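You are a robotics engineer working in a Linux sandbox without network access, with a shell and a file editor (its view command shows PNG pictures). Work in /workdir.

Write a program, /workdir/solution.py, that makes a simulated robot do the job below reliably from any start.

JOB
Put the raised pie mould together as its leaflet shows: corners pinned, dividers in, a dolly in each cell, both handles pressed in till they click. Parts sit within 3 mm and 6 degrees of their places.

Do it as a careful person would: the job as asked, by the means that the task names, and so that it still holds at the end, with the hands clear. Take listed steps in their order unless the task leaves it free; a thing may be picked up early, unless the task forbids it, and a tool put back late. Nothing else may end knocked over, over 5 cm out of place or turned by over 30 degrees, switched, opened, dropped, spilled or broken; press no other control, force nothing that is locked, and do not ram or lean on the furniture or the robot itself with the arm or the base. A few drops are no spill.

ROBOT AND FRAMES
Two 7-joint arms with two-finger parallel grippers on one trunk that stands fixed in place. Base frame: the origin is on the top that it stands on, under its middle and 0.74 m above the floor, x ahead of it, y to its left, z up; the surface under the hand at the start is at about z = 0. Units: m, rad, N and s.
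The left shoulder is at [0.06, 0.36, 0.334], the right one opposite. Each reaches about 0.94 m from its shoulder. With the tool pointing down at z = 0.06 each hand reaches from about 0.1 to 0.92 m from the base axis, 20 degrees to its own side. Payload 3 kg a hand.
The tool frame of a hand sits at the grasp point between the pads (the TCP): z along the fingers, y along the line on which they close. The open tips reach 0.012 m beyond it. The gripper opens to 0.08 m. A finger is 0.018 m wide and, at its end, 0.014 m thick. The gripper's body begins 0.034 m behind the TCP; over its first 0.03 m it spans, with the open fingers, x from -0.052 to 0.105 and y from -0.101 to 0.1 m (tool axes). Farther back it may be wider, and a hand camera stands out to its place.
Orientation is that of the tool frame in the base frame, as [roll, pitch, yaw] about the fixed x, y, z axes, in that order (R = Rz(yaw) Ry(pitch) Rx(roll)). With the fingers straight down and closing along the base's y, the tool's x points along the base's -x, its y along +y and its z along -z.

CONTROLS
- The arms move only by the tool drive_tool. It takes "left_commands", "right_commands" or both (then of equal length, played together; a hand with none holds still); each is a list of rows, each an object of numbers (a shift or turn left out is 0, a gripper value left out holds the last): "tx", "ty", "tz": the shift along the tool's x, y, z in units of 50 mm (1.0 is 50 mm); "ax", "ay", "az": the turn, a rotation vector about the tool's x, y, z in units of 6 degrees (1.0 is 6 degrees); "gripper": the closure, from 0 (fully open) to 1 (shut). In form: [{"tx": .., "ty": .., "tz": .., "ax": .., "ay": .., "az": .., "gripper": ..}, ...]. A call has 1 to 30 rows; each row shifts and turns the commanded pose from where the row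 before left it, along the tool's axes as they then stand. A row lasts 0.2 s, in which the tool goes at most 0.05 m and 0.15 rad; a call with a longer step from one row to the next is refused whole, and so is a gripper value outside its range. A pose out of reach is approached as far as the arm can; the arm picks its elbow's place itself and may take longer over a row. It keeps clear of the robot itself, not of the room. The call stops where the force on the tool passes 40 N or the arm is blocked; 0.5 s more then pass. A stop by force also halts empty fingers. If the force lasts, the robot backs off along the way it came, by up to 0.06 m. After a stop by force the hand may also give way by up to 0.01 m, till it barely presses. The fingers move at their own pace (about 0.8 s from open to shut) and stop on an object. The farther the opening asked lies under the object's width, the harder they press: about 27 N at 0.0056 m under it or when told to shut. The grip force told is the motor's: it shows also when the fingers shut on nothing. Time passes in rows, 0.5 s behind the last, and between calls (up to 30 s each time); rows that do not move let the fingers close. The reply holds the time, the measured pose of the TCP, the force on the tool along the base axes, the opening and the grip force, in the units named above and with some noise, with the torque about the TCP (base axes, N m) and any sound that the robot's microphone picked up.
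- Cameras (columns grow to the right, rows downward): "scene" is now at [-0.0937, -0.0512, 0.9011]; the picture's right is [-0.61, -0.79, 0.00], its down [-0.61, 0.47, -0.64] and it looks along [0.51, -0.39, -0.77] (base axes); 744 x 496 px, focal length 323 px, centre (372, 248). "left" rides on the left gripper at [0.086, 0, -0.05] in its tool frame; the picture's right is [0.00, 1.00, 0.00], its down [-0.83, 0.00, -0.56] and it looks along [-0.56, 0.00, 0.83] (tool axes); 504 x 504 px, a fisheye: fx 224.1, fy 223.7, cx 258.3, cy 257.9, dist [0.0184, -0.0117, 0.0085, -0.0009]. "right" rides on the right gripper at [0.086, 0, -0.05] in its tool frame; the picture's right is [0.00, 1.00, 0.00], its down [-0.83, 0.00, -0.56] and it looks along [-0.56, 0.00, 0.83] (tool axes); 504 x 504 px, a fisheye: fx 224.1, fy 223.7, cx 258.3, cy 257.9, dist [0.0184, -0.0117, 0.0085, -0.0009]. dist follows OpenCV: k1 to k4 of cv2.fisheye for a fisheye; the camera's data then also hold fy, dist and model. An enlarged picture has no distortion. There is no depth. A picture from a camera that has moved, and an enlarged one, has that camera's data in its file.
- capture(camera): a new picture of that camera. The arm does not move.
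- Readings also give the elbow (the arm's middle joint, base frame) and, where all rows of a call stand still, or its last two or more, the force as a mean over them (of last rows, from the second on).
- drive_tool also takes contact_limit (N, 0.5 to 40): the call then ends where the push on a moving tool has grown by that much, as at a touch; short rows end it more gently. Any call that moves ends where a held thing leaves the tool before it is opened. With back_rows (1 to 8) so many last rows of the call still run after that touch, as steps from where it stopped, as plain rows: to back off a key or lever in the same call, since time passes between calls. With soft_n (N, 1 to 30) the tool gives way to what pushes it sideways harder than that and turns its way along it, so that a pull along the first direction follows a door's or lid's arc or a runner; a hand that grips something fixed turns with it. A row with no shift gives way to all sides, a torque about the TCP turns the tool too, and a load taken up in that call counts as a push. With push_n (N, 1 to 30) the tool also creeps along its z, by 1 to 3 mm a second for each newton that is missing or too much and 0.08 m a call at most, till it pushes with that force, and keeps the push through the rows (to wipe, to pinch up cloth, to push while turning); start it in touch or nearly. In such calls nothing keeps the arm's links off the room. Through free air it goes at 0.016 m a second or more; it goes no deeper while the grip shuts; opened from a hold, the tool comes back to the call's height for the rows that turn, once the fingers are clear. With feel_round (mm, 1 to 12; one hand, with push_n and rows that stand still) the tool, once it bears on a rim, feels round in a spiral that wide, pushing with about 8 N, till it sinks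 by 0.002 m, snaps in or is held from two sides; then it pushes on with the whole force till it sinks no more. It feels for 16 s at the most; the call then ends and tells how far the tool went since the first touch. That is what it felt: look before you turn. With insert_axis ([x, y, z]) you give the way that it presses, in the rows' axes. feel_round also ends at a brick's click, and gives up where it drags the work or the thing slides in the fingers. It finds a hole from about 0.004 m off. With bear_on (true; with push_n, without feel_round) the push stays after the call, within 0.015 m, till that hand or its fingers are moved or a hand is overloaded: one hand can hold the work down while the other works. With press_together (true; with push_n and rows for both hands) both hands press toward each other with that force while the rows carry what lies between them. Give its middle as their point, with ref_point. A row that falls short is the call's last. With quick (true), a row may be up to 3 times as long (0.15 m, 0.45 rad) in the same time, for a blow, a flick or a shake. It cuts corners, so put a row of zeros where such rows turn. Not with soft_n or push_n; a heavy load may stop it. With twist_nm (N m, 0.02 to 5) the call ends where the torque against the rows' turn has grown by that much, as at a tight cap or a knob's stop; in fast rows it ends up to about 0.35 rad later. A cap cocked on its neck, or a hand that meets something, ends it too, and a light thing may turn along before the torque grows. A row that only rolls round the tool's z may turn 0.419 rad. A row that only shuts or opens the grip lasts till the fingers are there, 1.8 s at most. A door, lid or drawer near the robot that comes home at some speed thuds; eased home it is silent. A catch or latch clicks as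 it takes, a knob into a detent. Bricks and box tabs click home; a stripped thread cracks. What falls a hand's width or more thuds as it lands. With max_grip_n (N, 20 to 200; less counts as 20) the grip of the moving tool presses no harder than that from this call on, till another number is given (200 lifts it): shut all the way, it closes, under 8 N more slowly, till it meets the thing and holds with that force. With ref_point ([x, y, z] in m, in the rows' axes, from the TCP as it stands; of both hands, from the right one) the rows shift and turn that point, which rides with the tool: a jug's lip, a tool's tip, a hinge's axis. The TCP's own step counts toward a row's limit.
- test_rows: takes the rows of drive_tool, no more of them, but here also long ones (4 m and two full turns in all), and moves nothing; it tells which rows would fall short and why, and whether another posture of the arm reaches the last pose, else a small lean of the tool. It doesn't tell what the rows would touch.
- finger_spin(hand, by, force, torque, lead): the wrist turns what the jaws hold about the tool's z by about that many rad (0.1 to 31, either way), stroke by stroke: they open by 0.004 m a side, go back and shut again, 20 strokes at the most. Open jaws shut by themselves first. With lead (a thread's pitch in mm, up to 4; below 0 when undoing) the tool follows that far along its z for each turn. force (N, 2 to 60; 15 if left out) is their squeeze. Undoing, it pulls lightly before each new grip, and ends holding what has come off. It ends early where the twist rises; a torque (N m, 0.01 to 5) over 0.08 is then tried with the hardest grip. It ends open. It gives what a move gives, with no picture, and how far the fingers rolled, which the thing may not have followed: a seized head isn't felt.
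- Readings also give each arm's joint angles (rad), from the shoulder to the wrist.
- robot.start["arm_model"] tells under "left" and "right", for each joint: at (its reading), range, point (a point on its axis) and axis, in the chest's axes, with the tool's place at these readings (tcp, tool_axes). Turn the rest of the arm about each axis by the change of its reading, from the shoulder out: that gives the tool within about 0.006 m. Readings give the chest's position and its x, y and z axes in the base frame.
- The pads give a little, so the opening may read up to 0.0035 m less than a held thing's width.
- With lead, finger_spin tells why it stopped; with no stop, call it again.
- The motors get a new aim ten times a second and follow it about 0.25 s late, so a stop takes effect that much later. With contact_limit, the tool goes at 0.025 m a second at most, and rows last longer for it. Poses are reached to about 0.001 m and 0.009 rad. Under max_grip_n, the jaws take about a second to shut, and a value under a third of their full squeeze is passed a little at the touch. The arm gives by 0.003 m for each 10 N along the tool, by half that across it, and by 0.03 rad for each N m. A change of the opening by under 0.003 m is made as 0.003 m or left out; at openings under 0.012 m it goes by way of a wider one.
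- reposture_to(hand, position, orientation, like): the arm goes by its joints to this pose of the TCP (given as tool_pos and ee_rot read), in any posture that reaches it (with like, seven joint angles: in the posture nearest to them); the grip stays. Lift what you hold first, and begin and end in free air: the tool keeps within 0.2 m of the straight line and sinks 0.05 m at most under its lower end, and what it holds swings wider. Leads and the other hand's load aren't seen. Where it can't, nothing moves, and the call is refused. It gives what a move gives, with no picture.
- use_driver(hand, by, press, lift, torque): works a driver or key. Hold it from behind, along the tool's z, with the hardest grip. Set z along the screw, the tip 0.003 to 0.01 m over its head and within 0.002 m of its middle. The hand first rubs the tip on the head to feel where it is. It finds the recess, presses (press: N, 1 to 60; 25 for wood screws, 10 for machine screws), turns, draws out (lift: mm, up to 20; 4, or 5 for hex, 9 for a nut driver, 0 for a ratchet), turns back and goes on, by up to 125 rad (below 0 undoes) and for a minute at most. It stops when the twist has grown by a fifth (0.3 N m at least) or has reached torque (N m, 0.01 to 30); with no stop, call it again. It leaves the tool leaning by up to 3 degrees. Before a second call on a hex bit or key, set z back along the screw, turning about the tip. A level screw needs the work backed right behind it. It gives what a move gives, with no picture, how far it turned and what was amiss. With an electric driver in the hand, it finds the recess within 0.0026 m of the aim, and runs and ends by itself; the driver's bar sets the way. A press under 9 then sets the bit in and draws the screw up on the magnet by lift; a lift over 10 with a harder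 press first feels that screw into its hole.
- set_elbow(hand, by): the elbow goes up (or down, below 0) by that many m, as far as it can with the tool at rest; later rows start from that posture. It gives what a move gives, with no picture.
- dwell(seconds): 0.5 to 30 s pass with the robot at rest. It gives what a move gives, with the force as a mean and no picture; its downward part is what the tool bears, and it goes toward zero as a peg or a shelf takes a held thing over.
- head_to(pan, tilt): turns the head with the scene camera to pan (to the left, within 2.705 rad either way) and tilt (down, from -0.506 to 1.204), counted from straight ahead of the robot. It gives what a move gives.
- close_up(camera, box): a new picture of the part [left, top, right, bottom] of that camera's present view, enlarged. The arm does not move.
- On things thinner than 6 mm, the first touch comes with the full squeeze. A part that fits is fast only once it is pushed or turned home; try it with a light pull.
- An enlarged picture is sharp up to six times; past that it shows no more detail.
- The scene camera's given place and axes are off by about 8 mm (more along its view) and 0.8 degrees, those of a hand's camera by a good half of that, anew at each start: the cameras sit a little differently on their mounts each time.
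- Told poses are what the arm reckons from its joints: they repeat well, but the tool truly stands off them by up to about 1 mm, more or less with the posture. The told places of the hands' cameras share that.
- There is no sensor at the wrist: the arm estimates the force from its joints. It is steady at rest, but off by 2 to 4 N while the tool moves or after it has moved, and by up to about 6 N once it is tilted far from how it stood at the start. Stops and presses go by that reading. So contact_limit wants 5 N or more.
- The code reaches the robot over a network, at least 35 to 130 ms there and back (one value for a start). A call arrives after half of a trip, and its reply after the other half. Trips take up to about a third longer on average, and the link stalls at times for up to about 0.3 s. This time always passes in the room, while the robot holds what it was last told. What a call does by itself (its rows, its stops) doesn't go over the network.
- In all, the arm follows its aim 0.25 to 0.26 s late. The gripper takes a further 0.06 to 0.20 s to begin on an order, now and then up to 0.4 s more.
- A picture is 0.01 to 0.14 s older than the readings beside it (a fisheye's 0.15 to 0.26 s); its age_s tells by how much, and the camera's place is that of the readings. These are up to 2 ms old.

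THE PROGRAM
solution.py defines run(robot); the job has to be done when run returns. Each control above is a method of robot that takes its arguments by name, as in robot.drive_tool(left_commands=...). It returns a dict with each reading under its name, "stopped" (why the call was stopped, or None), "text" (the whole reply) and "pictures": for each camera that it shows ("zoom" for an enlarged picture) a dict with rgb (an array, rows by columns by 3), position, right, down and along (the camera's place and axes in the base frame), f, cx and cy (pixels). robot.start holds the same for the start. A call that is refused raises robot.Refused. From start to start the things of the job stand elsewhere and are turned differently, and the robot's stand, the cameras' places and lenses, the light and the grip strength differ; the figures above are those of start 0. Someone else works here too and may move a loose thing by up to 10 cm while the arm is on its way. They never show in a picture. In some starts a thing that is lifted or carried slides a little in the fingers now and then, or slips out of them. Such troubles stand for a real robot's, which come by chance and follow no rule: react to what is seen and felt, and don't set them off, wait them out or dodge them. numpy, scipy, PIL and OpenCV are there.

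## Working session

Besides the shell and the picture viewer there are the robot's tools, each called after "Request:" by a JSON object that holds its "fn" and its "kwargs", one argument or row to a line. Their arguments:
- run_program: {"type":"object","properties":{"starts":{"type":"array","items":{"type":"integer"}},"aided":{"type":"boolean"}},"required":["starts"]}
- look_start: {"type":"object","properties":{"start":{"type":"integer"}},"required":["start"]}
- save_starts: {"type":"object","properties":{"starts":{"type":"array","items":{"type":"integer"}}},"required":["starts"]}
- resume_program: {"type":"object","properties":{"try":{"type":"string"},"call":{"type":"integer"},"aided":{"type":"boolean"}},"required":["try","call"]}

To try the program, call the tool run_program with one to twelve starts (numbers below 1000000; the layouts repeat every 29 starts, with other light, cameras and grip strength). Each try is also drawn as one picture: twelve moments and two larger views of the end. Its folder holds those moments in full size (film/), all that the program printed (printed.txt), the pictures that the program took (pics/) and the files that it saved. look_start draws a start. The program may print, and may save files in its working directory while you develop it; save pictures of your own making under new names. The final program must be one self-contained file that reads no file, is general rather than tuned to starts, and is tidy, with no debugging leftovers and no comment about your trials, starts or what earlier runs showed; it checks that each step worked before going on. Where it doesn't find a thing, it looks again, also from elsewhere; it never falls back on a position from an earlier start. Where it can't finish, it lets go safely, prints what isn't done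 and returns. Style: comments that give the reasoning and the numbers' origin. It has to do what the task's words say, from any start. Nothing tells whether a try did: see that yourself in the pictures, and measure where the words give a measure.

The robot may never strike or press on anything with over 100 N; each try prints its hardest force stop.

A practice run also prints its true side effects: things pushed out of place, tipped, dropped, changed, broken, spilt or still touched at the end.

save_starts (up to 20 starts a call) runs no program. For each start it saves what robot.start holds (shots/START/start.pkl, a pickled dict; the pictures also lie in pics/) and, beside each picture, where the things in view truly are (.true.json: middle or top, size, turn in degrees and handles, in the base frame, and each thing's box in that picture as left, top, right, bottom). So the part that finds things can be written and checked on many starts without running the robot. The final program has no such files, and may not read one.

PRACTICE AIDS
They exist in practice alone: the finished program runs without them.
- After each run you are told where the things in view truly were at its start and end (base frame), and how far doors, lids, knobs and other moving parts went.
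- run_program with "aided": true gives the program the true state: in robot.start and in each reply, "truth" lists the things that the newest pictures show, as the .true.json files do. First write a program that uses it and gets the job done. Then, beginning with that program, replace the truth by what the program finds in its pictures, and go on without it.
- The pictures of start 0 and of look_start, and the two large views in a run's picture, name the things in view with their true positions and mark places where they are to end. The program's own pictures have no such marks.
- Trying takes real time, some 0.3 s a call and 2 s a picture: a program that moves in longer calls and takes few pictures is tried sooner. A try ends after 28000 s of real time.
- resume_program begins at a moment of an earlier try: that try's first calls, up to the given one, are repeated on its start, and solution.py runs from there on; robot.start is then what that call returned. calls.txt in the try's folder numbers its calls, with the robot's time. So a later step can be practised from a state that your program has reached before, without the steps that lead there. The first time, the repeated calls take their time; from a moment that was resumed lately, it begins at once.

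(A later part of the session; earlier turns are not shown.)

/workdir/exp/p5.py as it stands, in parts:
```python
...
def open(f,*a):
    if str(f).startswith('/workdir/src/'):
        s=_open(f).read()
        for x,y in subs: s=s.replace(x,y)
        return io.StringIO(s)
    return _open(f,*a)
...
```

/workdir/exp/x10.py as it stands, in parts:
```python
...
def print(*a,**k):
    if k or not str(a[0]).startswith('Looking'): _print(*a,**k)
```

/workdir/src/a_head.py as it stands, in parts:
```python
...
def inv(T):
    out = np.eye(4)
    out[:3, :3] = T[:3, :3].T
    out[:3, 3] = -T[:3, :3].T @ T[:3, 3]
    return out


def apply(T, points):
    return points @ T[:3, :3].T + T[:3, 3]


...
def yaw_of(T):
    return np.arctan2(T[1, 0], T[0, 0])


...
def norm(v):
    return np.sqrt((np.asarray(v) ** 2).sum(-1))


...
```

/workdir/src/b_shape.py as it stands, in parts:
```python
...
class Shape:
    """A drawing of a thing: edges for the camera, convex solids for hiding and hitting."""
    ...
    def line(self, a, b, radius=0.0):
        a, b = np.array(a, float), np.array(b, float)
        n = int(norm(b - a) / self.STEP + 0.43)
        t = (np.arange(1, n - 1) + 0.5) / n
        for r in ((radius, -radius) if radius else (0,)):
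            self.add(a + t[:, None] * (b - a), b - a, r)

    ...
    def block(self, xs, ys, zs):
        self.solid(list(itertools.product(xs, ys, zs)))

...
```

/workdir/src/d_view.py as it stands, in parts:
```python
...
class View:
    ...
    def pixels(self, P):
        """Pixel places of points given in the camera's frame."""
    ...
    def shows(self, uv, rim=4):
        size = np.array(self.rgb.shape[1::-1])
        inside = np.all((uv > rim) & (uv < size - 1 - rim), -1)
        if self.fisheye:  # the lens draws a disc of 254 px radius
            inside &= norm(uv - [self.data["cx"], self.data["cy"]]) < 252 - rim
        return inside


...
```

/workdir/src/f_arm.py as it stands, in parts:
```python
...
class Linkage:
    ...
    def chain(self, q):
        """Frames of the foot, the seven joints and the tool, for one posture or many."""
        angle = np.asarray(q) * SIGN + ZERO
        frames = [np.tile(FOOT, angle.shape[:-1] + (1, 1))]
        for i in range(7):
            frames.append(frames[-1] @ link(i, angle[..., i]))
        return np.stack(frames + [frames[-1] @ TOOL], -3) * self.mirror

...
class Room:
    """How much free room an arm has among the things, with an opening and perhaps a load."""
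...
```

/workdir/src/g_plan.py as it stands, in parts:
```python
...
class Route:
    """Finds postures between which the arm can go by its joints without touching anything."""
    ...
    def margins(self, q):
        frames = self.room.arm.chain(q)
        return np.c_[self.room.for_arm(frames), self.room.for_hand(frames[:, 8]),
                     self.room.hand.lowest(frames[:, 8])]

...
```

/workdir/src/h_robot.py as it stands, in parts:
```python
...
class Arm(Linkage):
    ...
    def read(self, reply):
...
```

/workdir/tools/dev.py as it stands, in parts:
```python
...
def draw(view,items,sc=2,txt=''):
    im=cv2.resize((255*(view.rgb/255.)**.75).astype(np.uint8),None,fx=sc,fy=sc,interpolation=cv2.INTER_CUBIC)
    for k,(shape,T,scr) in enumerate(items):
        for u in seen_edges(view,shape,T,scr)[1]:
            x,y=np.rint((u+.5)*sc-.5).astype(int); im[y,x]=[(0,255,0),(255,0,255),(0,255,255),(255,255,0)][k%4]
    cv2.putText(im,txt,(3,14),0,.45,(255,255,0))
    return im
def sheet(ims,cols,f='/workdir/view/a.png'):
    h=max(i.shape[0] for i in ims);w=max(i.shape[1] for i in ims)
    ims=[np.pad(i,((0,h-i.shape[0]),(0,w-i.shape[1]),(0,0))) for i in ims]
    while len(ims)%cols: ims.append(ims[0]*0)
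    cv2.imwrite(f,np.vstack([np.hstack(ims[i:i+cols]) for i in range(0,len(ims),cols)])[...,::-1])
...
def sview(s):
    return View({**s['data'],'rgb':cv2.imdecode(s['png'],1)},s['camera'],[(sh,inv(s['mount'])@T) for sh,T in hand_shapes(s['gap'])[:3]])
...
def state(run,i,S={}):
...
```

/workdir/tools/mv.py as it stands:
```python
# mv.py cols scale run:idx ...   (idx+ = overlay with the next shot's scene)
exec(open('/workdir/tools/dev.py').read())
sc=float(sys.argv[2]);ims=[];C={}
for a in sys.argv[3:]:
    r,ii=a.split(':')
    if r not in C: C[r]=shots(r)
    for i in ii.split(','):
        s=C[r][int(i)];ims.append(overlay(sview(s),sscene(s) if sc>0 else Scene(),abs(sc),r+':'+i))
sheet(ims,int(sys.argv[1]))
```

Request:
{"fn": "run_program", "kwargs": {
  "starts": [140,142,143,144,146,147,149,151]
}}

```text
start 140: the program ran to its end; ended at 1822 s after 901 calls; force stops 0; side effects: none; picture: runs/044_start140/film.png
truly, at the start (base frame, m): mould base middle [0.238, -0.291, 0.007], turned -93.0 degrees; long mould wall middle [0.246, 0.046, 0.044], turned -106.0 degrees; short mould wall middle [0.204, 0.116, 0.044], turned -106.0 degrees; copper divider middle [0.146, 0.133, 0.048], turned -106.0 degrees; long mould wall middle [0.304, 0.029, 0.044], turned -106.0 degrees; short mould wall middle [0.173, 0.008, 0.044], turned -106.0 degrees; copper divider middle [0.115, 0.025, 0.048], turned -106.0 degrees; corner pin middle [0.383, -0.425, 0.048], turned -84.0 degrees; corner pin middle [0.386, -0.468, 0.048], turned -84.0 degrees; corner pin middle [0.428, -0.419, 0.048], turned -84.0 degrees; corner pin middle [0.432, -0.462, 0.048], turned -84.0 degrees; pie dolly middle [0.405, -0.216, 0.045], turned 173.0 degrees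; pie dolly middle [0.064, -0.201, 0.045], turned -65.0 degrees; pie dolly middle [0.179, -0.474, 0.045], turned -174.0 degrees; mould handle middle [0.336, -0.41, 0.043], turned 6.0 degrees; mould handle middle [0.345, -0.492, 0.043], turned 6.0 degrees
truly, at the end (base frame, m): mould base middle [0.288, -0.22, 0.007], turned -92.0 degrees; long mould wall middle [0.32, -0.221, 0.04], turned -92.0 degrees; short mould wall middle [0.284, -0.309, 0.04], turned 178.0 degrees; copper divider middle [0.288, -0.191, 0.053], turned -2.0 degrees; long mould wall middle [0.256, -0.219, 0.04], turned 88.0 degrees; short mould wall middle [0.291, -0.129, 0.04], turned 178.0 degrees; copper divider middle [0.287, -0.249, 0.053], turned 178.0 degrees; corner pin middle [0.26, -0.129, 0.049], turned -46.0 degrees; corner pin middle [0.253, -0.308, 0.049], turned -60.0 degrees; corner pin middle [0.323, -0.131, 0.049], turned -42.0 degrees; corner pin middle [0.316, -0.311, 0.049], turned -93.0 degrees; pie dolly middle [0.289, -0.219, 0.059], turned 178.0 degrees; pie dolly middle [0.291, -0.161, 0.059], turned -2.0 degrees; pie dolly middle [0.134, -0.532, 0.023], turned 49.0 degrees; mould handle middle [0.336, -0.41, 0.043], turned 6.0 degrees; mould handle middle [0.345, -0.492, 0.043], turned 6.0 degrees
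Not finished, because the hand has no way to get at the dolly. Not in place: 1 x dolly, 2 x handle.

start 142: the program ran to its end; ended at 794 s after 341 calls; force stops 0; side effects: none; picture: runs/044_start142/film.png
truly, at the start (base frame, m): mould base middle [0.363, -0.192, 0.007], turned -79.0 degrees; long mould wall middle [0.355, 0.105, 0.044], turned -85.0 degrees; short mould wall middle [0.29, 0.156, 0.044], turned -85.0 degrees; copper divider middle [0.23, 0.15, 0.048], turned -85.0 degrees; long mould wall middle [0.415, 0.111, 0.044], turned -85.0 degrees; short mould wall middle [0.301, 0.044, 0.044], turned -85.0 degrees; copper divider middle [0.241, 0.039, 0.048], turned -85.0 degrees; corner pin middle [0.352, -0.429, 0.048], turned -108.0 degrees; corner pin middle [0.338, -0.47, 0.048], turned -108.0 degrees; corner pin middle [0.396, -0.443, 0.048], turned -108.0 degrees; corner pin middle [0.382, -0.484, 0.048], turned -108.0 degrees; pie dolly middle [0.163, -0.24, 0.045], turned -85.0 degrees; pie dolly middle [0.215, -0.103, 0.045], turned -59.0 degrees; pie dolly middle [0.164, -0.507, 0.045], turned 86.0 degrees; mould handle middle [0.316, -0.396, 0.043], turned -18.0 degrees; mould handle middle [0.29, -0.474, 0.043], turned -18.0 degrees
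truly, at the end (base frame, m): mould base middle [0.363, -0.192, 0.007], turned -79.0 degrees; long mould wall middle [0.355, 0.105, 0.044], turned -85.0 degrees; short mould wall middle [0.345, -0.104, 0.04], turned -169.0 degrees; copper divider middle [0.231, 0.15, 0.048], turned -85.0 degrees; long mould wall middle [0.415, 0.111, 0.044], turned -85.0 degrees; short mould wall middle [0.301, 0.044, 0.044], turned -85.0 degrees; copper divider middle [0.241, 0.039, 0.048], turned -85.0 degrees; corner pin middle [0.352, -0.429, 0.048], turned -108.0 degrees; corner pin middle [0.338, -0.47, 0.048], turned -108.0 degrees; corner pin middle [0.396, -0.443, 0.048], turned -108.0 degrees; corner pin middle [0.382, -0.484, 0.048], turned -108.0 degrees; pie dolly middle [0.163, -0.24, 0.045], turned -85.0 degrees; pie dolly middle [0.215, -0.103, 0.045], turned -59.0 degrees; pie dolly middle [0.164, -0.507, 0.045], turned 86.0 degrees; mould handle middle [0.316, -0.396, 0.043], turned -18.0 degrees; mould handle middle [0.29, -0.474, 0.043], turned -18.0 degrees
Not finished, because the hand has no way to get at the short wall. Not in place: 1 x short wall, 2 x long wall, 4 x pin, 2 x divider, 3 x dolly, 2 x handle.

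start 143: the program ran to its end; ended at 1789 s after 891 calls; force stops 0; side effects: none; picture: runs/044_start143/film.png
truly, at the start (base frame, m): mould base middle [0.336, -0.47, 0.007], turned -172.0 degrees; long mould wall middle [0.366, -0.26, 0.044], turned -93.0 degrees; short mould wall middle [0.309, -0.201, 0.044], turned -93.0 degrees; copper divider middle [0.249, -0.197, 0.048], turned -93.0 degrees; long mould wall middle [0.426, -0.263, 0.044], turned -93.0 degrees; short mould wall middle [0.303, -0.312, 0.044], turned -93.0 degrees; copper divider middle [0.243, -0.309, 0.048], turned -93.0 degrees; corner pin middle [0.33, -0.691, 0.048], turned -95.0 degrees; corner pin middle [0.325, -0.733, 0.048], turned -95.0 degrees; corner pin middle [0.376, -0.694, 0.048], turned -95.0 degrees; corner pin middle [0.371, -0.737, 0.048], turned -95.0 degrees; pie dolly middle [0.36, -0.828, 0.045], turned 180.0 degrees; pie dolly middle [0.186, -0.665, 0.045], turned -50.0 degrees; pie dolly middle [0.095, -0.669, 0.045], turned 18.0 degrees; mould handle middle [0.287, -0.667, 0.043], turned -5.0 degrees; mould handle middle [0.28, -0.748, 0.043], turned -5.0 degrees
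truly, at the end (base frame, m): mould base middle [0.362, -0.463, 0.007], turned -170.0 degrees; long mould wall middle [0.367, -0.495, 0.04], turned -170.0 degrees; short mould wall middle [0.45, -0.448, 0.04], turned 100.0 degrees; copper divider middle [0.39, -0.458, 0.053], turned 100.0 degrees; long mould wall middle [0.356, -0.432, 0.04], turned 10.0 degrees; short mould wall middle [0.273, -0.479, 0.04], turned -80.0 degrees; copper divider middle [0.333, -0.468, 0.053], turned 100.0 degrees; corner pin middle [0.456, -0.48, 0.049], turned -36.0 degrees; corner pin middle [0.278, -0.511, 0.049], turned -104.0 degrees; corner pin middle [0.445, -0.416, 0.049], turned -33.0 degrees; corner pin middle [0.267, -0.448, 0.049], turned -147.0 degrees; pie dolly middle [0.42, -0.453, 0.059], turned 100.0 degrees; pie dolly middle [0.362, -0.464, 0.059], turned -170.0 degrees; pie dolly middle [0.304, -0.475, 0.059], turned 100.0 degrees; mould handle middle [0.48, -0.442, 0.025], turned -170.0 degrees; mould handle middle [0.243, -0.485, 0.025], turned 10.0 degrees
The mould is together: every part is in its place and both handles have clicked.

start 144: the program ran to its end; ended at 1813 s after 687 calls; force stops 0; side effects: none; picture: runs/044_start144/film.png
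truly, at the start (base frame, m): mould base middle [0.411, -0.408, 0.007], turned -76.0 degrees; long mould wall middle [0.298, -0.136, 0.044], turned -90.0 degrees; short mould wall middle [0.237, -0.08, 0.044], turned -90.0 degrees; copper divider middle [0.177, -0.081, 0.048], turned -90.0 degrees; long mould wall middle [0.358, -0.136, 0.044], turned -90.0 degrees; short mould wall middle [0.238, -0.192, 0.044], turned -90.0 degrees; copper divider middle [0.178, -0.193, 0.048], turned -90.0 degrees; corner pin middle [0.421, -0.656, 0.048], turned -73.0 degrees; corner pin middle [0.432, -0.697, 0.048], turned -73.0 degrees; corner pin middle [0.465, -0.641, 0.048], turned -73.0 degrees; corner pin middle [0.477, -0.683, 0.048], turned -73.0 degrees; pie dolly middle [0.255, -0.687, 0.045], turned 104.0 degrees; pie dolly middle [0.119, -0.562, 0.045], turned 40.0 degrees; pie dolly middle [0.249, -0.363, 0.045], turned 105.0 degrees; mould handle middle [0.372, -0.65, 0.043], turned 17.0 degrees; mould handle middle [0.396, -0.728, 0.043], turned 17.0 degrees
truly, at the end (base frame, m): mould base middle [0.411, -0.408, 0.007], turned -76.0 degrees; long mould wall middle [0.442, -0.401, 0.04], turned -76.0 degrees; short mould wall middle [0.432, -0.496, 0.04], turned -167.0 degrees; copper divider middle [0.177, -0.081, 0.048], turned -90.0 degrees; long mould wall middle [0.357, -0.136, 0.044], turned -90.0 degrees; short mould wall middle [0.388, -0.321, 0.04], turned -166.0 degrees; copper divider middle [0.178, -0.193, 0.048], turned -90.0 degrees; corner pin middle [0.421, -0.656, 0.048], turned -73.0 degrees; corner pin middle [0.432, -0.697, 0.048], turned -73.0 degrees; corner pin middle [0.465, -0.641, 0.048], turned -73.0 degrees; corner pin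 middle [0.477, -0.683, 0.048], turned -73.0 degrees; pie dolly middle [0.255, -0.687, 0.045], turned 104.0 degrees; pie dolly middle [0.119, -0.562, 0.045], turned 40.0 degrees; pie dolly middle [0.249, -0.363, 0.045], turned 105.0 degrees; mould handle middle [0.372, -0.65, 0.043], turned 17.0 degrees; mould handle middle [0.396, -0.728, 0.043], turned 17.0 degrees
Not finished, because the long wall is not where it was. Not in place: 1 x long wall, 4 x pin, 2 x divider, 3 x dolly, 2 x handle.

start 146: the program ran to its end; ended at 2094 s after 1030 calls; force stops 0; side effects: none; picture: runs/044_start146/film.png
truly, at the start (base frame, m): mould base middle [0.355, -0.305, 0.007], turned -56.0 degrees; long mould wall middle [0.308, -0.034, 0.044], turned -84.0 degrees; short mould wall middle [0.242, 0.015, 0.044], turned -84.0 degrees; copper divider middle [0.182, 0.009, 0.048], turned -84.0 degrees; long mould wall middle [0.367, -0.028, 0.044], turned -84.0 degrees; short mould wall middle [0.254, -0.096, 0.044], turned -84.0 degrees; copper divider middle [0.194, -0.103, 0.048], turned -84.0 degrees; corner pin middle [0.413, -0.517, 0.048], turned -97.0 degrees; corner pin middle [0.406, -0.56, 0.048], turned -97.0 degrees; corner pin middle [0.459, -0.522, 0.048], turned -97.0 degrees; corner pin middle [0.452, -0.565, 0.048], turned -97.0 degrees; pie dolly middle [0.162, -0.477, 0.045], turned -51.0 degrees; pie dolly middle [0.183, -0.216, 0.045], turned -91.0 degrees; pie dolly middle [0.28, -0.498, 0.045], turned -155.0 degrees; mould handle middle [0.37, -0.492, 0.043], turned -7.0 degrees; mould handle middle [0.36, -0.573, 0.043], turned -7.0 degrees
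truly, at the end (base frame, m): mould base middle [0.354, -0.309, 0.007], turned -56.0 degrees; long mould wall middle [0.327, -0.327, 0.04], turned 124.0 degrees; short mould wall middle [0.405, -0.383, 0.04], turned -146.0 degrees; copper divider middle [0.371, -0.333, 0.053], turned 34.0 degrees; long mould wall middle [0.381, -0.291, 0.04], turned -56.0 degrees; short mould wall middle [0.304, -0.234, 0.04], turned -146.0 degrees; copper divider middle [0.337, -0.286, 0.053], turned -146.0 degrees; corner pin middle [0.432, -0.366, 0.049], turned -101.0 degrees; corner pin middle [0.33, -0.217, 0.049], turned -35.0 degrees; corner pin middle [0.379, -0.402, 0.049], turned -57.0 degrees; corner pin middle [0.277, -0.252, 0.049], turned -98.0 degrees; pie dolly middle [0.355, -0.311, 0.059], turned -56.0 degrees; pie dolly middle [0.387, -0.358, 0.059], turned 124.0 degrees; pie dolly middle [0.322, -0.261, 0.059], turned -55.0 degrees; mould handle middle [0.421, -0.408, 0.025], turned -56.0 degrees; mould handle middle [0.287, -0.21, 0.025], turned 124.0 degrees
The mould is together: every part is in its place and both handles have clicked.

start 147: the program ran to its end; ended at 1831 s after 685 calls; force stops 0; side effects: none; picture: runs/044_start147/film.png
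truly, at the start (base frame, m): mould base middle [0.153, -0.625, 0.007], turned -166.0 degrees; long mould wall middle [0.383, -0.135, 0.044], turned -85.0 degrees; short mould wall middle [0.319, -0.084, 0.044], turned -85.0 degrees; copper divider middle [0.259, -0.089, 0.048], turned -85.0 degrees; long mould wall middle [0.443, -0.13, 0.044], turned -85.0 degrees; short mould wall middle [0.328, -0.196, 0.044], turned -85.0 degrees; copper divider middle [0.268, -0.201, 0.048], turned -85.0 degrees; corner pin middle [0.385, -0.641, 0.048], turned -97.0 degrees; corner pin middle [0.379, -0.683, 0.048], turned -97.0 degrees; corner pin middle [0.431, -0.646, 0.048], turned -97.0 degrees; corner pin middle [0.425, -0.689, 0.048], turned -97.0 degrees; pie dolly middle [0.549, -0.694, 0.045], turned -147.0 degrees; pie dolly middle [0.262, -0.419, 0.045], turned -122.0 degrees; pie dolly middle [0.352, -0.449, 0.045], turned 111.0 degrees; mould handle middle [0.343, -0.616, 0.043], turned -7.0 degrees; mould handle middle [0.333, -0.697, 0.043], turned -7.0 degrees
truly, at the end (base frame, m): mould base middle [0.153, -0.625, 0.007], turned -166.0 degrees; long mould wall middle [0.383, -0.135, 0.044], turned -85.0 degrees; short mould wall middle [0.24, -0.602, 0.04], turned 104.0 degrees; copper divider middle [0.259, -0.089, 0.048], turned -85.0 degrees; long mould wall middle [0.443, -0.13, 0.044], turned -85.0 degrees; short mould wall middle [0.328, -0.196, 0.044], turned -85.0 degrees; copper divider middle [0.268, -0.201, 0.048], turned -85.0 degrees; corner pin middle [0.385, -0.641, 0.048], turned -97.0 degrees; corner pin middle [0.379, -0.683, 0.048], turned -97.0 degrees; corner pin middle [0.431, -0.646, 0.048], turned -97.0 degrees; corner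 pin middle [0.425, -0.689, 0.048], turned -97.0 degrees; pie dolly middle [0.549, -0.694, 0.045], turned -147.0 degrees; pie dolly middle [0.262, -0.419, 0.045], turned -122.0 degrees; pie dolly middle [0.352, -0.449, 0.045], turned 111.0 degrees; mould handle middle [0.343, -0.616, 0.043], turned -7.0 degrees; mould handle middle [0.333, -0.697, 0.043], turned -7.0 degrees
Not finished, because the hand has no way to get at the short wall. Not in place: 1 x short wall, 2 x long wall, 4 x pin, 2 x divider, 3 x dolly, 2 x handle.

start 149: the program ran to its end; ended at 2469 s after 912 calls; force stops 0; side effects: none; picture: runs/044_start149/film.png
truly, at the start (base frame, m): mould base middle [0.378, -0.201, 0.007], turned -92.0 degrees; long mould wall middle [0.261, 0.079, 0.044], turned -80.0 degrees; short mould wall middle [0.192, 0.124, 0.044], turned -80.0 degrees; copper divider middle [0.133, 0.113, 0.048], turned -80.0 degrees; long mould wall middle [0.32, 0.09, 0.044], turned -80.0 degrees; short mould wall middle [0.212, 0.014, 0.044], turned -80.0 degrees; copper divider middle [0.153, 0.003, 0.048], turned -80.0 degrees; corner pin middle [0.402, -0.406, 0.048], turned -92.0 degrees; corner pin middle [0.4, -0.449, 0.048], turned -92.0 degrees; corner pin middle [0.448, -0.406, 0.048], turned -92.0 degrees; corner pin middle [0.446, -0.45, 0.048], turned -92.0 degrees; pie dolly middle [0.105, -0.142, 0.045], turned -143.0 degrees; pie dolly middle [0.239, -0.141, 0.045], turned 30.0 degrees; pie dolly middle [0.407, -0.535, 0.045], turned 96.0 degrees; mould handle middle [0.358, -0.384, 0.043], turned -2.0 degrees; mould handle middle [0.355, -0.466, 0.043], turned -2.0 degrees
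truly, at the end (base frame, m): mould base middle [0.378, -0.201, 0.007], turned -92.0 degrees; long mould wall middle [0.261, 0.079, 0.044], turned -80.0 degrees; short mould wall middle [0.382, -0.111, 0.04], turned 178.0 degrees; copper divider middle [0.133, 0.113, 0.048], turned -80.0 degrees; long mould wall middle [0.32, 0.09, 0.044], turned -80.0 degrees; short mould wall middle [0.212, 0.014, 0.044], turned -80.0 degrees; copper divider middle [0.153, 0.003, 0.048], turned -80.0 degrees; corner pin middle [0.402, -0.406, 0.048], turned -92.0 degrees; corner pin middle [0.4, -0.449, 0.048], turned -92.0 degrees; corner pin middle [0.448, -0.406, 0.048], turned -92.0 degrees; corner pin middle [0.446, -0.45, 0.048], turned -92.0 degrees; pie dolly middle [0.105, -0.142, 0.045], turned -143.0 degrees; pie dolly middle [0.239, -0.141, 0.045], turned 30.0 degrees; pie dolly middle [0.407, -0.535, 0.045], turned 96.0 degrees; mould handle middle [0.358, -0.384, 0.043], turned -2.0 degrees; mould handle middle [0.355, -0.466, 0.043], turned -2.0 degrees
Not finished, because the short wall lies where the hand has no grip on it. Not in place: 1 x short wall, 2 x long wall, 4 x pin, 2 x divider, 3 x dolly, 2 x handle.

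start 151: the program ran to its end; ended at 1058 s after 402 calls; force stops 1, the hardest at 113 N; side effects: none; picture: runs/044_start151/film.png
truly, at the start (base frame, m): mould base middle [0.401, -0.21, 0.007], turned 104.0 degrees; long mould wall middle [0.34, 0.084, 0.044], turned -76.0 degrees; short mould wall middle [0.268, 0.124, 0.044], turned -76.0 degrees; copper divider middle [0.21, 0.109, 0.048], turned -76.0 degrees; long mould wall middle [0.398, 0.099, 0.044], turned -76.0 degrees; short mould wall middle [0.296, 0.015, 0.044], turned -76.0 degrees; copper divider middle [0.238, 0.0, 0.048], turned -76.0 degrees; corner pin middle [0.412, -0.457, 0.048], turned -80.0 degrees; corner pin middle [0.419, -0.499, 0.048], turned -80.0 degrees; corner pin middle [0.458, -0.447, 0.048], turned -80.0 degrees; corner pin middle [0.465, -0.491, 0.048], turned -80.0 degrees; pie dolly middle [0.237, -0.423, 0.045], turned 78.0 degrees; pie dolly middle [0.255, -0.322, 0.045], turned 46.0 degrees; pie dolly middle [0.143, -0.476, 0.045], turned -23.0 degrees; mould handle middle [0.365, -0.445, 0.043], turned 10.0 degrees; mould handle middle [0.379, -0.526, 0.043], turned 10.0 degrees
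truly, at the end (base frame, m): mould base middle [0.401, -0.21, 0.007], turned 104.0 degrees; long mould wall middle [0.34, 0.084, 0.044], turned -76.0 degrees; short mould wall middle [0.379, -0.123, 0.04], turned -166.0 degrees; copper divider middle [0.21, 0.109, 0.048], turned -76.0 degrees; long mould wall middle [0.398, 0.099, 0.044], turned -76.0 degrees; short mould wall middle [0.296, 0.015, 0.044], turned -76.0 degrees; copper divider middle [0.238, 0.0, 0.048], turned -76.0 degrees; corner pin middle [0.412, -0.457, 0.048], turned -80.0 degrees; corner pin middle [0.419, -0.499, 0.048], turned -80.0 degrees; corner pin middle [0.458, -0.447, 0.048], turned -80.0 degrees; corner pin middle [0.465, -0.491, 0.048], turned -80.0 degrees; pie dolly middle [0.237, -0.423, 0.045], turned 78.0 degrees; pie dolly middle [0.255, -0.322, 0.045], turned 46.0 degrees; mould handle middle [0.365, -0.445, 0.043], turned 10.0 degrees; mould handle middle [0.379, -0.526, 0.043], turned 10.0 degrees
Not finished, because the arm was stopped on its way. Not in place: 1 x short wall, 2 x long wall, 4 x pin, 2 x divider, 3 x dolly, 2 x handle.
```

```bash
cd /workdir; cat > tools/ev.sh <<'EOF'
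# ev.sh RUN from-pattern lines width
grep -vE "   fit|route|score|   hunt|miss|calibrate \[|      nudge|off posture|find |RIBS|taker sees|   out |refused" runs/$1*/log.txt | sed -n "/${2:-.}/,\$p" | sed -E 's/([0-9]\.[0-9]{3})[0-9]{4,}/\1/g; s/ +/ /g; s/(lean [-0-9.]*) .* t /\1 t /' | cut -c1-${4:-120} | head -${3:-30}
EOF
grep -c KNOCKED runs/044*/log.txt; for s in 142 151; do echo == $s; grep -B7 -A3 -m1 KNOCKED runs/044_start$s/log.txt | grep -v route| cut -c1-110;  sh tools/ev.sh 044_start$s KNOCKED 8; done; grep -B12 -A4 "113 N" runs/044_start151/log.txt | grep -v "   fit" | cut -c1-200
```

```text
runs/044_start140/log.txt:0
runs/044_start142/log.txt:0
runs/044_start143/log.txt:0
runs/044_start144/log.txt:0
runs/044_start146/log.txt:1
runs/044_start147/log.txt:0
runs/044_start149/log.txt:0
runs/044_start151/log.txt:0
== 142
== 151
[73] route 0
[74]    hunt short wall [0.24 0.16] [0.297 0.015 0.044]
[74] SEEK short wall [0.296 0.015 0.044] [0.001 0.005 1.   ] 0 0
[74]    hunt short wall [0.12 0.09 0.09 0.08] [ 0.624 -0.578  0.039]
[74]    hunt short wall [0.03 0.03 0.02 0.01] [ 0.698 -0.392  0.032]
[74] route 69
[74] STOP stopped (right hand): the force on the tool passed its limit at 113 N (the readings are from after the stop); the commanded pose is now the measured o [4.  2.2 2.9] 0.08
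[74] TROUBLE the arm was stopped on its way
[74] route 0
[74] route 0
[75] route 0
```

```bash
cd /workdir && for s in 142 151; do echo == $s; sh tools/ev.sh 044_start$s DROP 13; done; echo; sh tools/ev.sh 044_start144 "DROP long" 8;  sh tools/ev.sh 044_start147 "DROP" 6; sh tools/ev.sh 044_start149 "DROP" 6; grep "^74 " runs/044_start151/moves.txt | head -5; grep -h "stopped on its way" -B1 runs/044_start151/log.txt | grep STOP | cut -c1-150
```

```text
== 142
[14] DROP short wall lift [0.301 0.044 0.064] 82.7
[14] TROUBLE the short wall has slipped out of the fingers
[20] SEEK short wall [0.3 0.044 0.044] [ 0.006 -0.005 1. ] 0 0
[22] SEEK short wall [-0.035 -0.259 0.006] [-0.126 0.967 0.223] 0.164 13.360
[23] SEEK short wall [0.713 0.23 0.032] [-0.659 0.448 0.605] 0.217 26.230
[26] SEEK short wall [-0.043 -0.253 0.002] [ 0.225 0.895 -0.386] 0 0
[26] stop at [ -8.888 4.263 117.019]
[26] STOP stopped (right hand): the arm was blocked (upper arm on something outside); the commanded pose is now the meas
[26] TROUBLE the arm was stopped on its way
[26] TROUBLE the arm has no free way
[32] SEEK short wall [0.3 0.044 0.044] [-0.003 -0.001 1. ] 0 0
[34] SEEK short wall [0.043 0.025 0.048] [-0.363 -0.819 -0.445] 0 0
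[34] TROUBLE the arm does not take the posture that was planned
== 151
[14] DROP short wall lift [0.296 0.016 0.073] 80.7
[14] TROUBLE the short wall has slipped out of the fingers
[20] SEEK short wall [0.296 0.015 0.045] [0.005 0. 1. ] 0 0
[21] SEEK short wall [0.675 0.339 0.032] [-0.18 0.86 -0.477] 0.226 28.611
[22] SEEK short wall [0.688 0.288 0.027] [-0.456 -0.876 0.156] 0.183 19.121
[23] SEEK short wall [-0.029 0.283 0.039] [ 0.94 -0.103 0.324] 0.157 23.004
[29] SEEK short wall [ 0.483 -0.228 0.013] [-0.078 -0.996 0.032] 0.153 14.491
[30] SEEK short wall [ 0.734 -0.446 0.037] [-0.563 0.523 0.64 ] 0.177 34.687
[32] stop at [-253.671 164.162 69.927]
[32] STOP stopped (right hand): the arm was blocked; the commanded pose is now the measured one [5.5 2.2 3. ] 0.08
[32] TROUBLE the arm was stopped on its way
[38] SEEK short wall [0.296 0.015 0.044] [-0. -0.003 1. ] 0 0
[41] SEEK short wall [ 0.524 -0.208 0.05 ] [-0.023 -0.245 -0.969] 0.351 103.967

[40] DROP long wall lift [ 0.357 -0.137 0.135] 207.3
[40] HEARD heard: thud 208.3
[40] TROUBLE the long wall has slipped out of the fingers
[47] SEEK long wall [ 0.351 -0.138 0.045] [ 0.054 -0.197 0.979] 0.328 62.087
[50] SEEK long wall [0.305 0.164 0.025] [-0.225 -0.974 -0.017] 0 0
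[52] SEEK long wall [-0.01 -0.017 0.013] [-0.015 0.951 0.307] 0.459 74.591
[55] MOVE long wall base [0. 0.032] cost 1.1 lean 0.20 t 295.9
[57] gap 0.004 [-0.5 -0.4 1.2]
[15] DROP short wall lift [ 0.327 -0.197 0.085] 100.5
[15] TROUBLE the short wall has slipped out of the fingers
[22] SEEK short wall [ 0.328 -0.196 0.044] [0.003 0.006 1. ] 0 0
[23] SEEK short wall [ 0.004 -0.734 0.041] [ 0.363 -0.814 0.453] 0 0
[24] SEEK short wall [-0.048 -0.331 0.05 ] [ 0.478 -0.876 0.061] 0 0
[26] SEEK short wall [-0.002 0.037 0.038] [0.976 0.217 0.02 ] 0.321 22.988
[14] DROP short wall lift [0.212 0.012 0.111] 88.0
[14] TROUBLE the short wall has slipped out of the fingers
[20] SEEK short wall [0.211 0.013 0.045] [-0.001 0. 1. ] 0 0
[21] SEEK short wall [0.684 0.294 0.035] [-0.457 -0.843 0.285] 0.219 43.526
[22] SEEK short wall [0.681 0.344 0.024] [-0.152 0.89 -0.429] 0.372 65.230
[23] SEEK short wall [0.725 0.237 0.034] [-0.673 0.335 0.659] 0.324 37.823
74 right 646.90 3.00 0.87 0.787 0.527 0.019 1.787 0.483 1.379 0.572 0.276 -0.254 0.062 2.399 1.197 0.755 1.006 0.288 -0.255 0.051 2.398 1.194 0.756 1.011
74 right 649.90 1.40 0.00 0.288 -0.255 0.051 2.398 1.194 0.756 1.011 -0.182 0.16 0.106 2.45 1.757 0.366 0.878 0.161 0.002 -0.08 2.429 1.55 0.525 0.916
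74 left 652.80 0.70 0.01 0.002 -0.499 -0.002 1.848 0.0 1.803 -0.002 0.0 -0.5 0.0 1.85 0.0 1.8 0.0 0.002 -0.499 -0.002 1.848 0.0 1.803 -0.002
74 right 653.50 3.00 0.04 0.161 0.0 -0.08 2.429 1.545 0.527 0.922 -0.186 -0.378 0.039 2.404 -0.031 1.413 -0.142 -0.161 -0.38 0.017 2.405 -0.038 1.414 -0.134
[32] STOP stopped (right hand): the arm was blocked; the commanded pose is now the measured one [5.5 2.2 3. ] 0.08
[74] STOP stopped (right hand): the force on the tool passed its limit at 113 N (the readings are from after the stop); the commanded pose is now the 
[122] STOP stopped (right hand): the arm was blocked (upper arm on something outside); the commanded pose is now the measured one [3.  2.3 0.4] 0.08
[122] STOP stopped (right hand): the arm was blocked (upper arm on something outside); the commanded pose is now the measured one [2.7 1.7 2.5] 0.08
[122] STOP stopped (right hand): the arm was blocked; the commanded pose is now the measured one [ 3.4 -0.3  2.5] 0.08
[122] STOP stopped (right hand): the arm was blocked; the commanded pose is now the measured one [4.8 1.  2.4] 0.08
```

```bash
cd /workdir && cat > exp/w4.py <<'EOF'
exec(open('/workdir/tools/dev.py').read())
np.set_printoptions(precision=2)
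for f in sorted(glob.glob('/workdir/runs/044*/moves.txt')):
    run=f.split('/')[-2];stops={l.split(']')[0][1:] for l in open(f[:-9]+'log.txt') if 'STOP stopped (' in l and 'left the tool' not in l}
    for l in open(f):
        w=l.split();a=np.array(w[2:],float)
        if w[0] in stops and a[1]>0 and abs(a[17:]-a[10:17]).max()>.1:
            sc,arm,S=state(run,int(w[0])-1);F=arm.chain(a[17:]);q0,g,e=a[3:10],a[10:17],a[17:]
            if norm(F[8,:3,3]-arm.chain(g)[8,:3,3])<.01: continue
            u=(e-q0)@(g-q0)/((g-q0)@(g-q0));R=Route(Room(sc,arm,.08),e,e)
            print(run[-3:],w[0],'dt',a[1],'u %.2f dev %.2f'%(u,abs(e-q0-u*(g-q0)).max()),'elbow',F[4,:3,3],'wrist',F[7,:3,3],'tool',F[8,:3,3],'cam',apply(F[8],np.array([.1,0,-.07])),'m',(R.margins(e[None])[0]*1000).round())
EOF
python exp/w4.py; python tools/mv.py 4 -0.7 044_start142:17,18,19 044_start144:44,45,46 044_start151:5,74
```

```text
142 26 dt 6.1 u 0.45 dev 0.22 elbow [ 0.23 -0.49  0.58] wrist [-0.05 -0.11  0.53] tool [-0.04 -0.13  0.33] cam [ 0.01 -0.2   0.41] m [  8.   8. 316.]
142 41 dt 1.6 u 0.81 dev 0.08 elbow [-0.16 -0.19  0.5 ] wrist [-0.36 -0.1   0.92] tool [-0.19 -0.05  1.04] cam [-0.23 -0.16  1.01] m [ 52.  35. 870.]
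142 41 dt 0.7 u 0.00 dev 0.00 elbow [-0.16 -0.19  0.5 ] wrist [-0.36 -0.1   0.92] tool [-0.19 -0.05  1.04] cam [-0.23 -0.16  1.01] m [ 52.  35. 869.]
142 41 dt 0.6 u 0.00 dev 0.00 elbow [-0.16 -0.19  0.5 ] wrist [-0.36 -0.1   0.92] tool [-0.19 -0.05  1.04] cam [-0.23 -0.16  1.01] m [ 52.  35. 869.]
146 32 dt 1.2 u 0.34 dev 0.03 elbow [ 0.05 -0.42  0.65] wrist [-0.09 -0.21  1.05] tool [-0.21 -0.16  0.89] cam [-0.12 -0.24  0.89] m [ 61.  40. 859.]
147 154 dt 1.6 u 0.34 dev 0.38 elbow [-0.15 -0.47  0.56] wrist [-0.19 -0.29  1.  ] tool [-0.13 -0.09  0.97] cam [-0.05 -0.19  0.98] m [ 51.  40. 870.]
149 115 dt 1.2 u 0.57 dev 0.06 elbow [-0.06 -0.25  0.62] wrist [-0.26 -0.03  0.98] tool [-0.42  0.09  0.91] cam [-0.36 -0.    0.85] m [ 79.  40. 823.]
151 32 dt 2.9 u 0.20 dev 0.53 elbow [ 0.21 -0.48  0.6 ] wrist [-0.02 -0.25  0.91] tool [-0.15 -0.09  0.91] cam [-0.03 -0.09  0.88] m [  9.  37. 800.]
151 74 dt 1.4 u 0.52 dev 0.16 elbow [ 0.14 -0.35  0.65] wrist [ 0.49 -0.4   0.38] tool [ 0.6  -0.29  0.24] cam [ 0.6  -0.27  0.36] m [ 93.  25. 224.]
151 122 dt 2.4 u 0.82 dev 0.44 elbow [ 0.25 -0.51  0.56] wrist [ 0.32 -0.28  0.97] tool [ 0.2  -0.12  0.9 ] cam [ 0.21 -0.23  0.85] m [  1.  40. 825.]
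151 122 dt 1.3 u 0.00 dev 0.00 elbow [ 0.25 -0.51  0.56] wrist [ 0.32 -0.27  0.97] tool [ 0.2  -0.12  0.9 ] cam [ 0.21 -0.23  0.85] m [  1.  40. 823.]
151 122 dt 1.1 u 0.01 dev 0.00 elbow [ 0.25 -0.51  0.56] wrist [ 0.31 -0.27  0.97] tool [ 0.2  -0.11  0.9 ] cam [ 0.21 -0.22  0.85] m [  1.  40. 822.]
151 122 dt 1.4 u 0.01 dev 0.00 elbow [ 0.25 -0.51  0.56] wrist [ 0.31 -0.27  0.97] tool [ 0.2  -0.11  0.9 ] cam [ 0.21 -0.22  0.85] m [  1.  40. 821.]
151 122 dt 1.4 u 0.02 dev 0.00 elbow [ 0.25 -0.51  0.56] wrist [ 0.31 -0.26  0.97] tool [ 0.2  -0.11  0.89] cam [ 0.21 -0.22  0.84] m [  1.  40. 818.]
```

View /workdir/view/a.png

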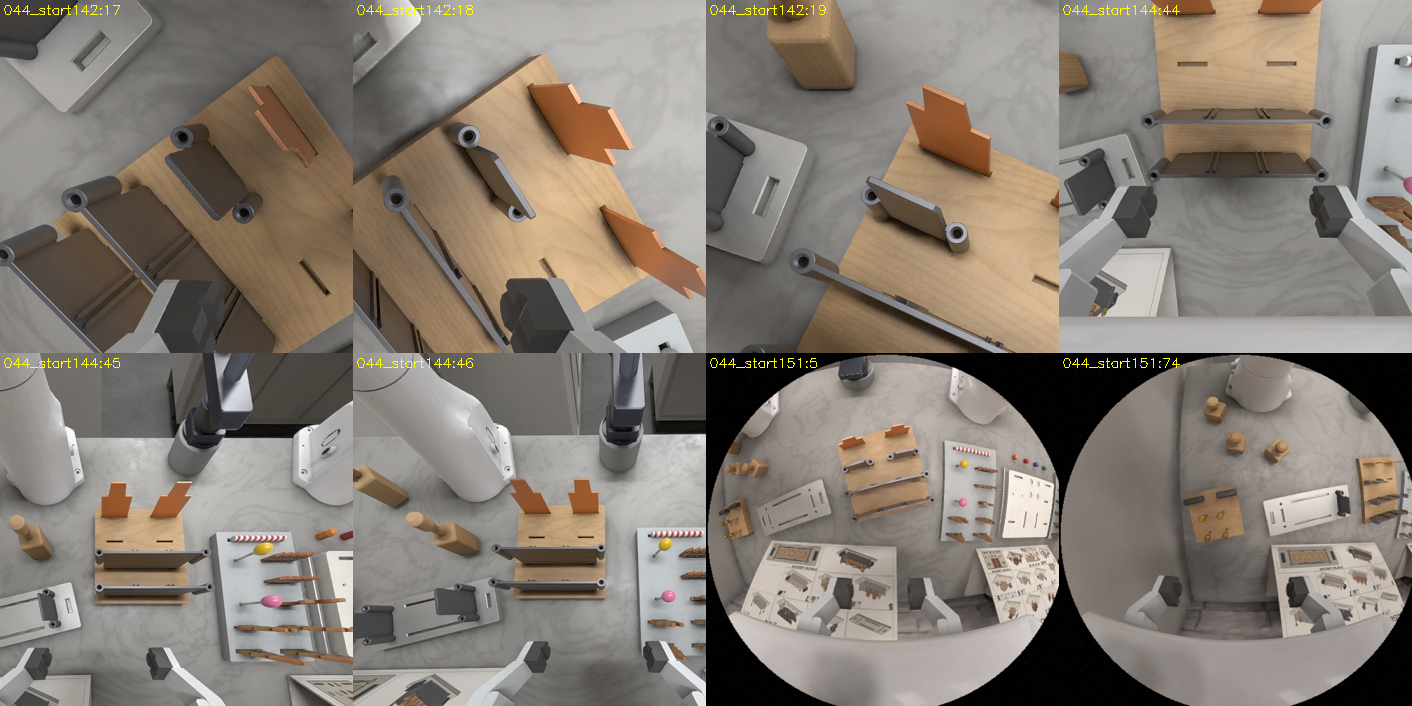

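View /workdir/runs/044_start151/film.png

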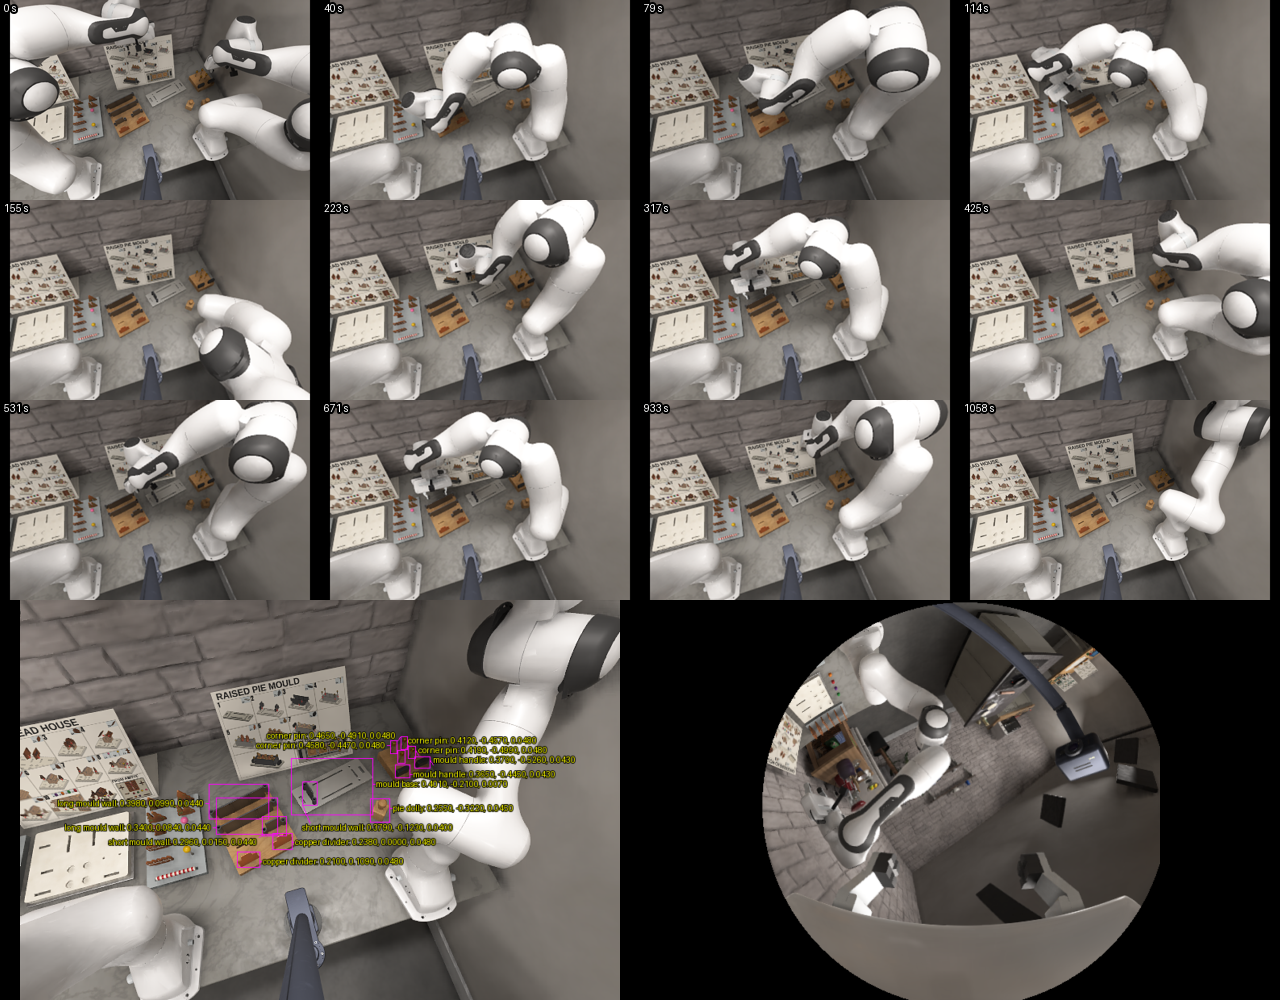

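```bash
cd /workdir && cat > exp/w5.py <<'EOF'
exec(open('/workdir/tools/dev.py').read())
sc,arm,S=state('044_start151',73)
q=np.linspace([0.288,-0.255,0.051,2.398,1.194,0.756,1.011],[-0.182,0.16,0.106,2.45,1.757,0.366,0.878],11)
R=Route(Room(sc,arm,.08),q[0],q[-1]);print((R.margins(q)[:,1]*1000).round(),arm.chain(q)[[6,8,10],8,:3,3])
for i in 8,30,73: print([(T[:2,3],round(yaw_of(T),3)) for n,T,h in S[i]['things'] if n=='leaflet'])
L=Shape();L.block((-1,1),(0,1),(0,1))
for a,b in ((-210,0,2),(210,0,2)),((-210,0,2),(-210,190,268)),((210,0,2),(210,190,268)),((-210,190,268),(210,190,268)): L.line(a,b)
ims=[]
c=[i for i,s in enumerate(S) if s['things'] and s['data'].get('model')=='fisheye']
def vis(i):
    v=sview(S[i]);P=apply(inv(v.camera)@sc.things[0].pose,np.array([(-.21,.19,.268),(.21,.19,.268)]));return v.shows(v.pixels(P)).sum()
c=sorted(c,key=lambda i:-vis(i));print([(i,vis(i)) for i in c[:8]])
for i in c[0],c[2],c[5]:
    v=sview(S[i]);ims.append(draw(v,[(L,inv(v.camera)@t.pose,[]) for t in sc.things[:2]],1,str(i)))
sheet(ims,3)
EOF
python exp/w5.py
```

```text
[40. 40. 40. 40. 34. 33. 27. 22. 40. 40. 40.] [[ 0.597 -0.285  0.247]
 [ 0.59  -0.346  0.198]
 [ 0.568 -0.404  0.149]]
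[(array([ 0.51 , -0.095]), np.float64(-1.61)), (array([0.531, 0.589]), np.float64(-1.573))]
[(array([ 0.509, -0.104]), np.float64(-1.606)), (array([0.53 , 0.588]), np.float64(-1.575))]
[(array([ 0.515, -0.104]), np.float64(-1.587)), (array([0.53 , 0.588]), np.float64(-1.571))]
[(15, np.int64(2)), (33, np.int64(2)), (55, np.int64(2)), (75, np.int64(2)), (106, np.int64(2)), (14, np.int64(1)), (16, np.int64(1)), (32, np.int64(1))]
```

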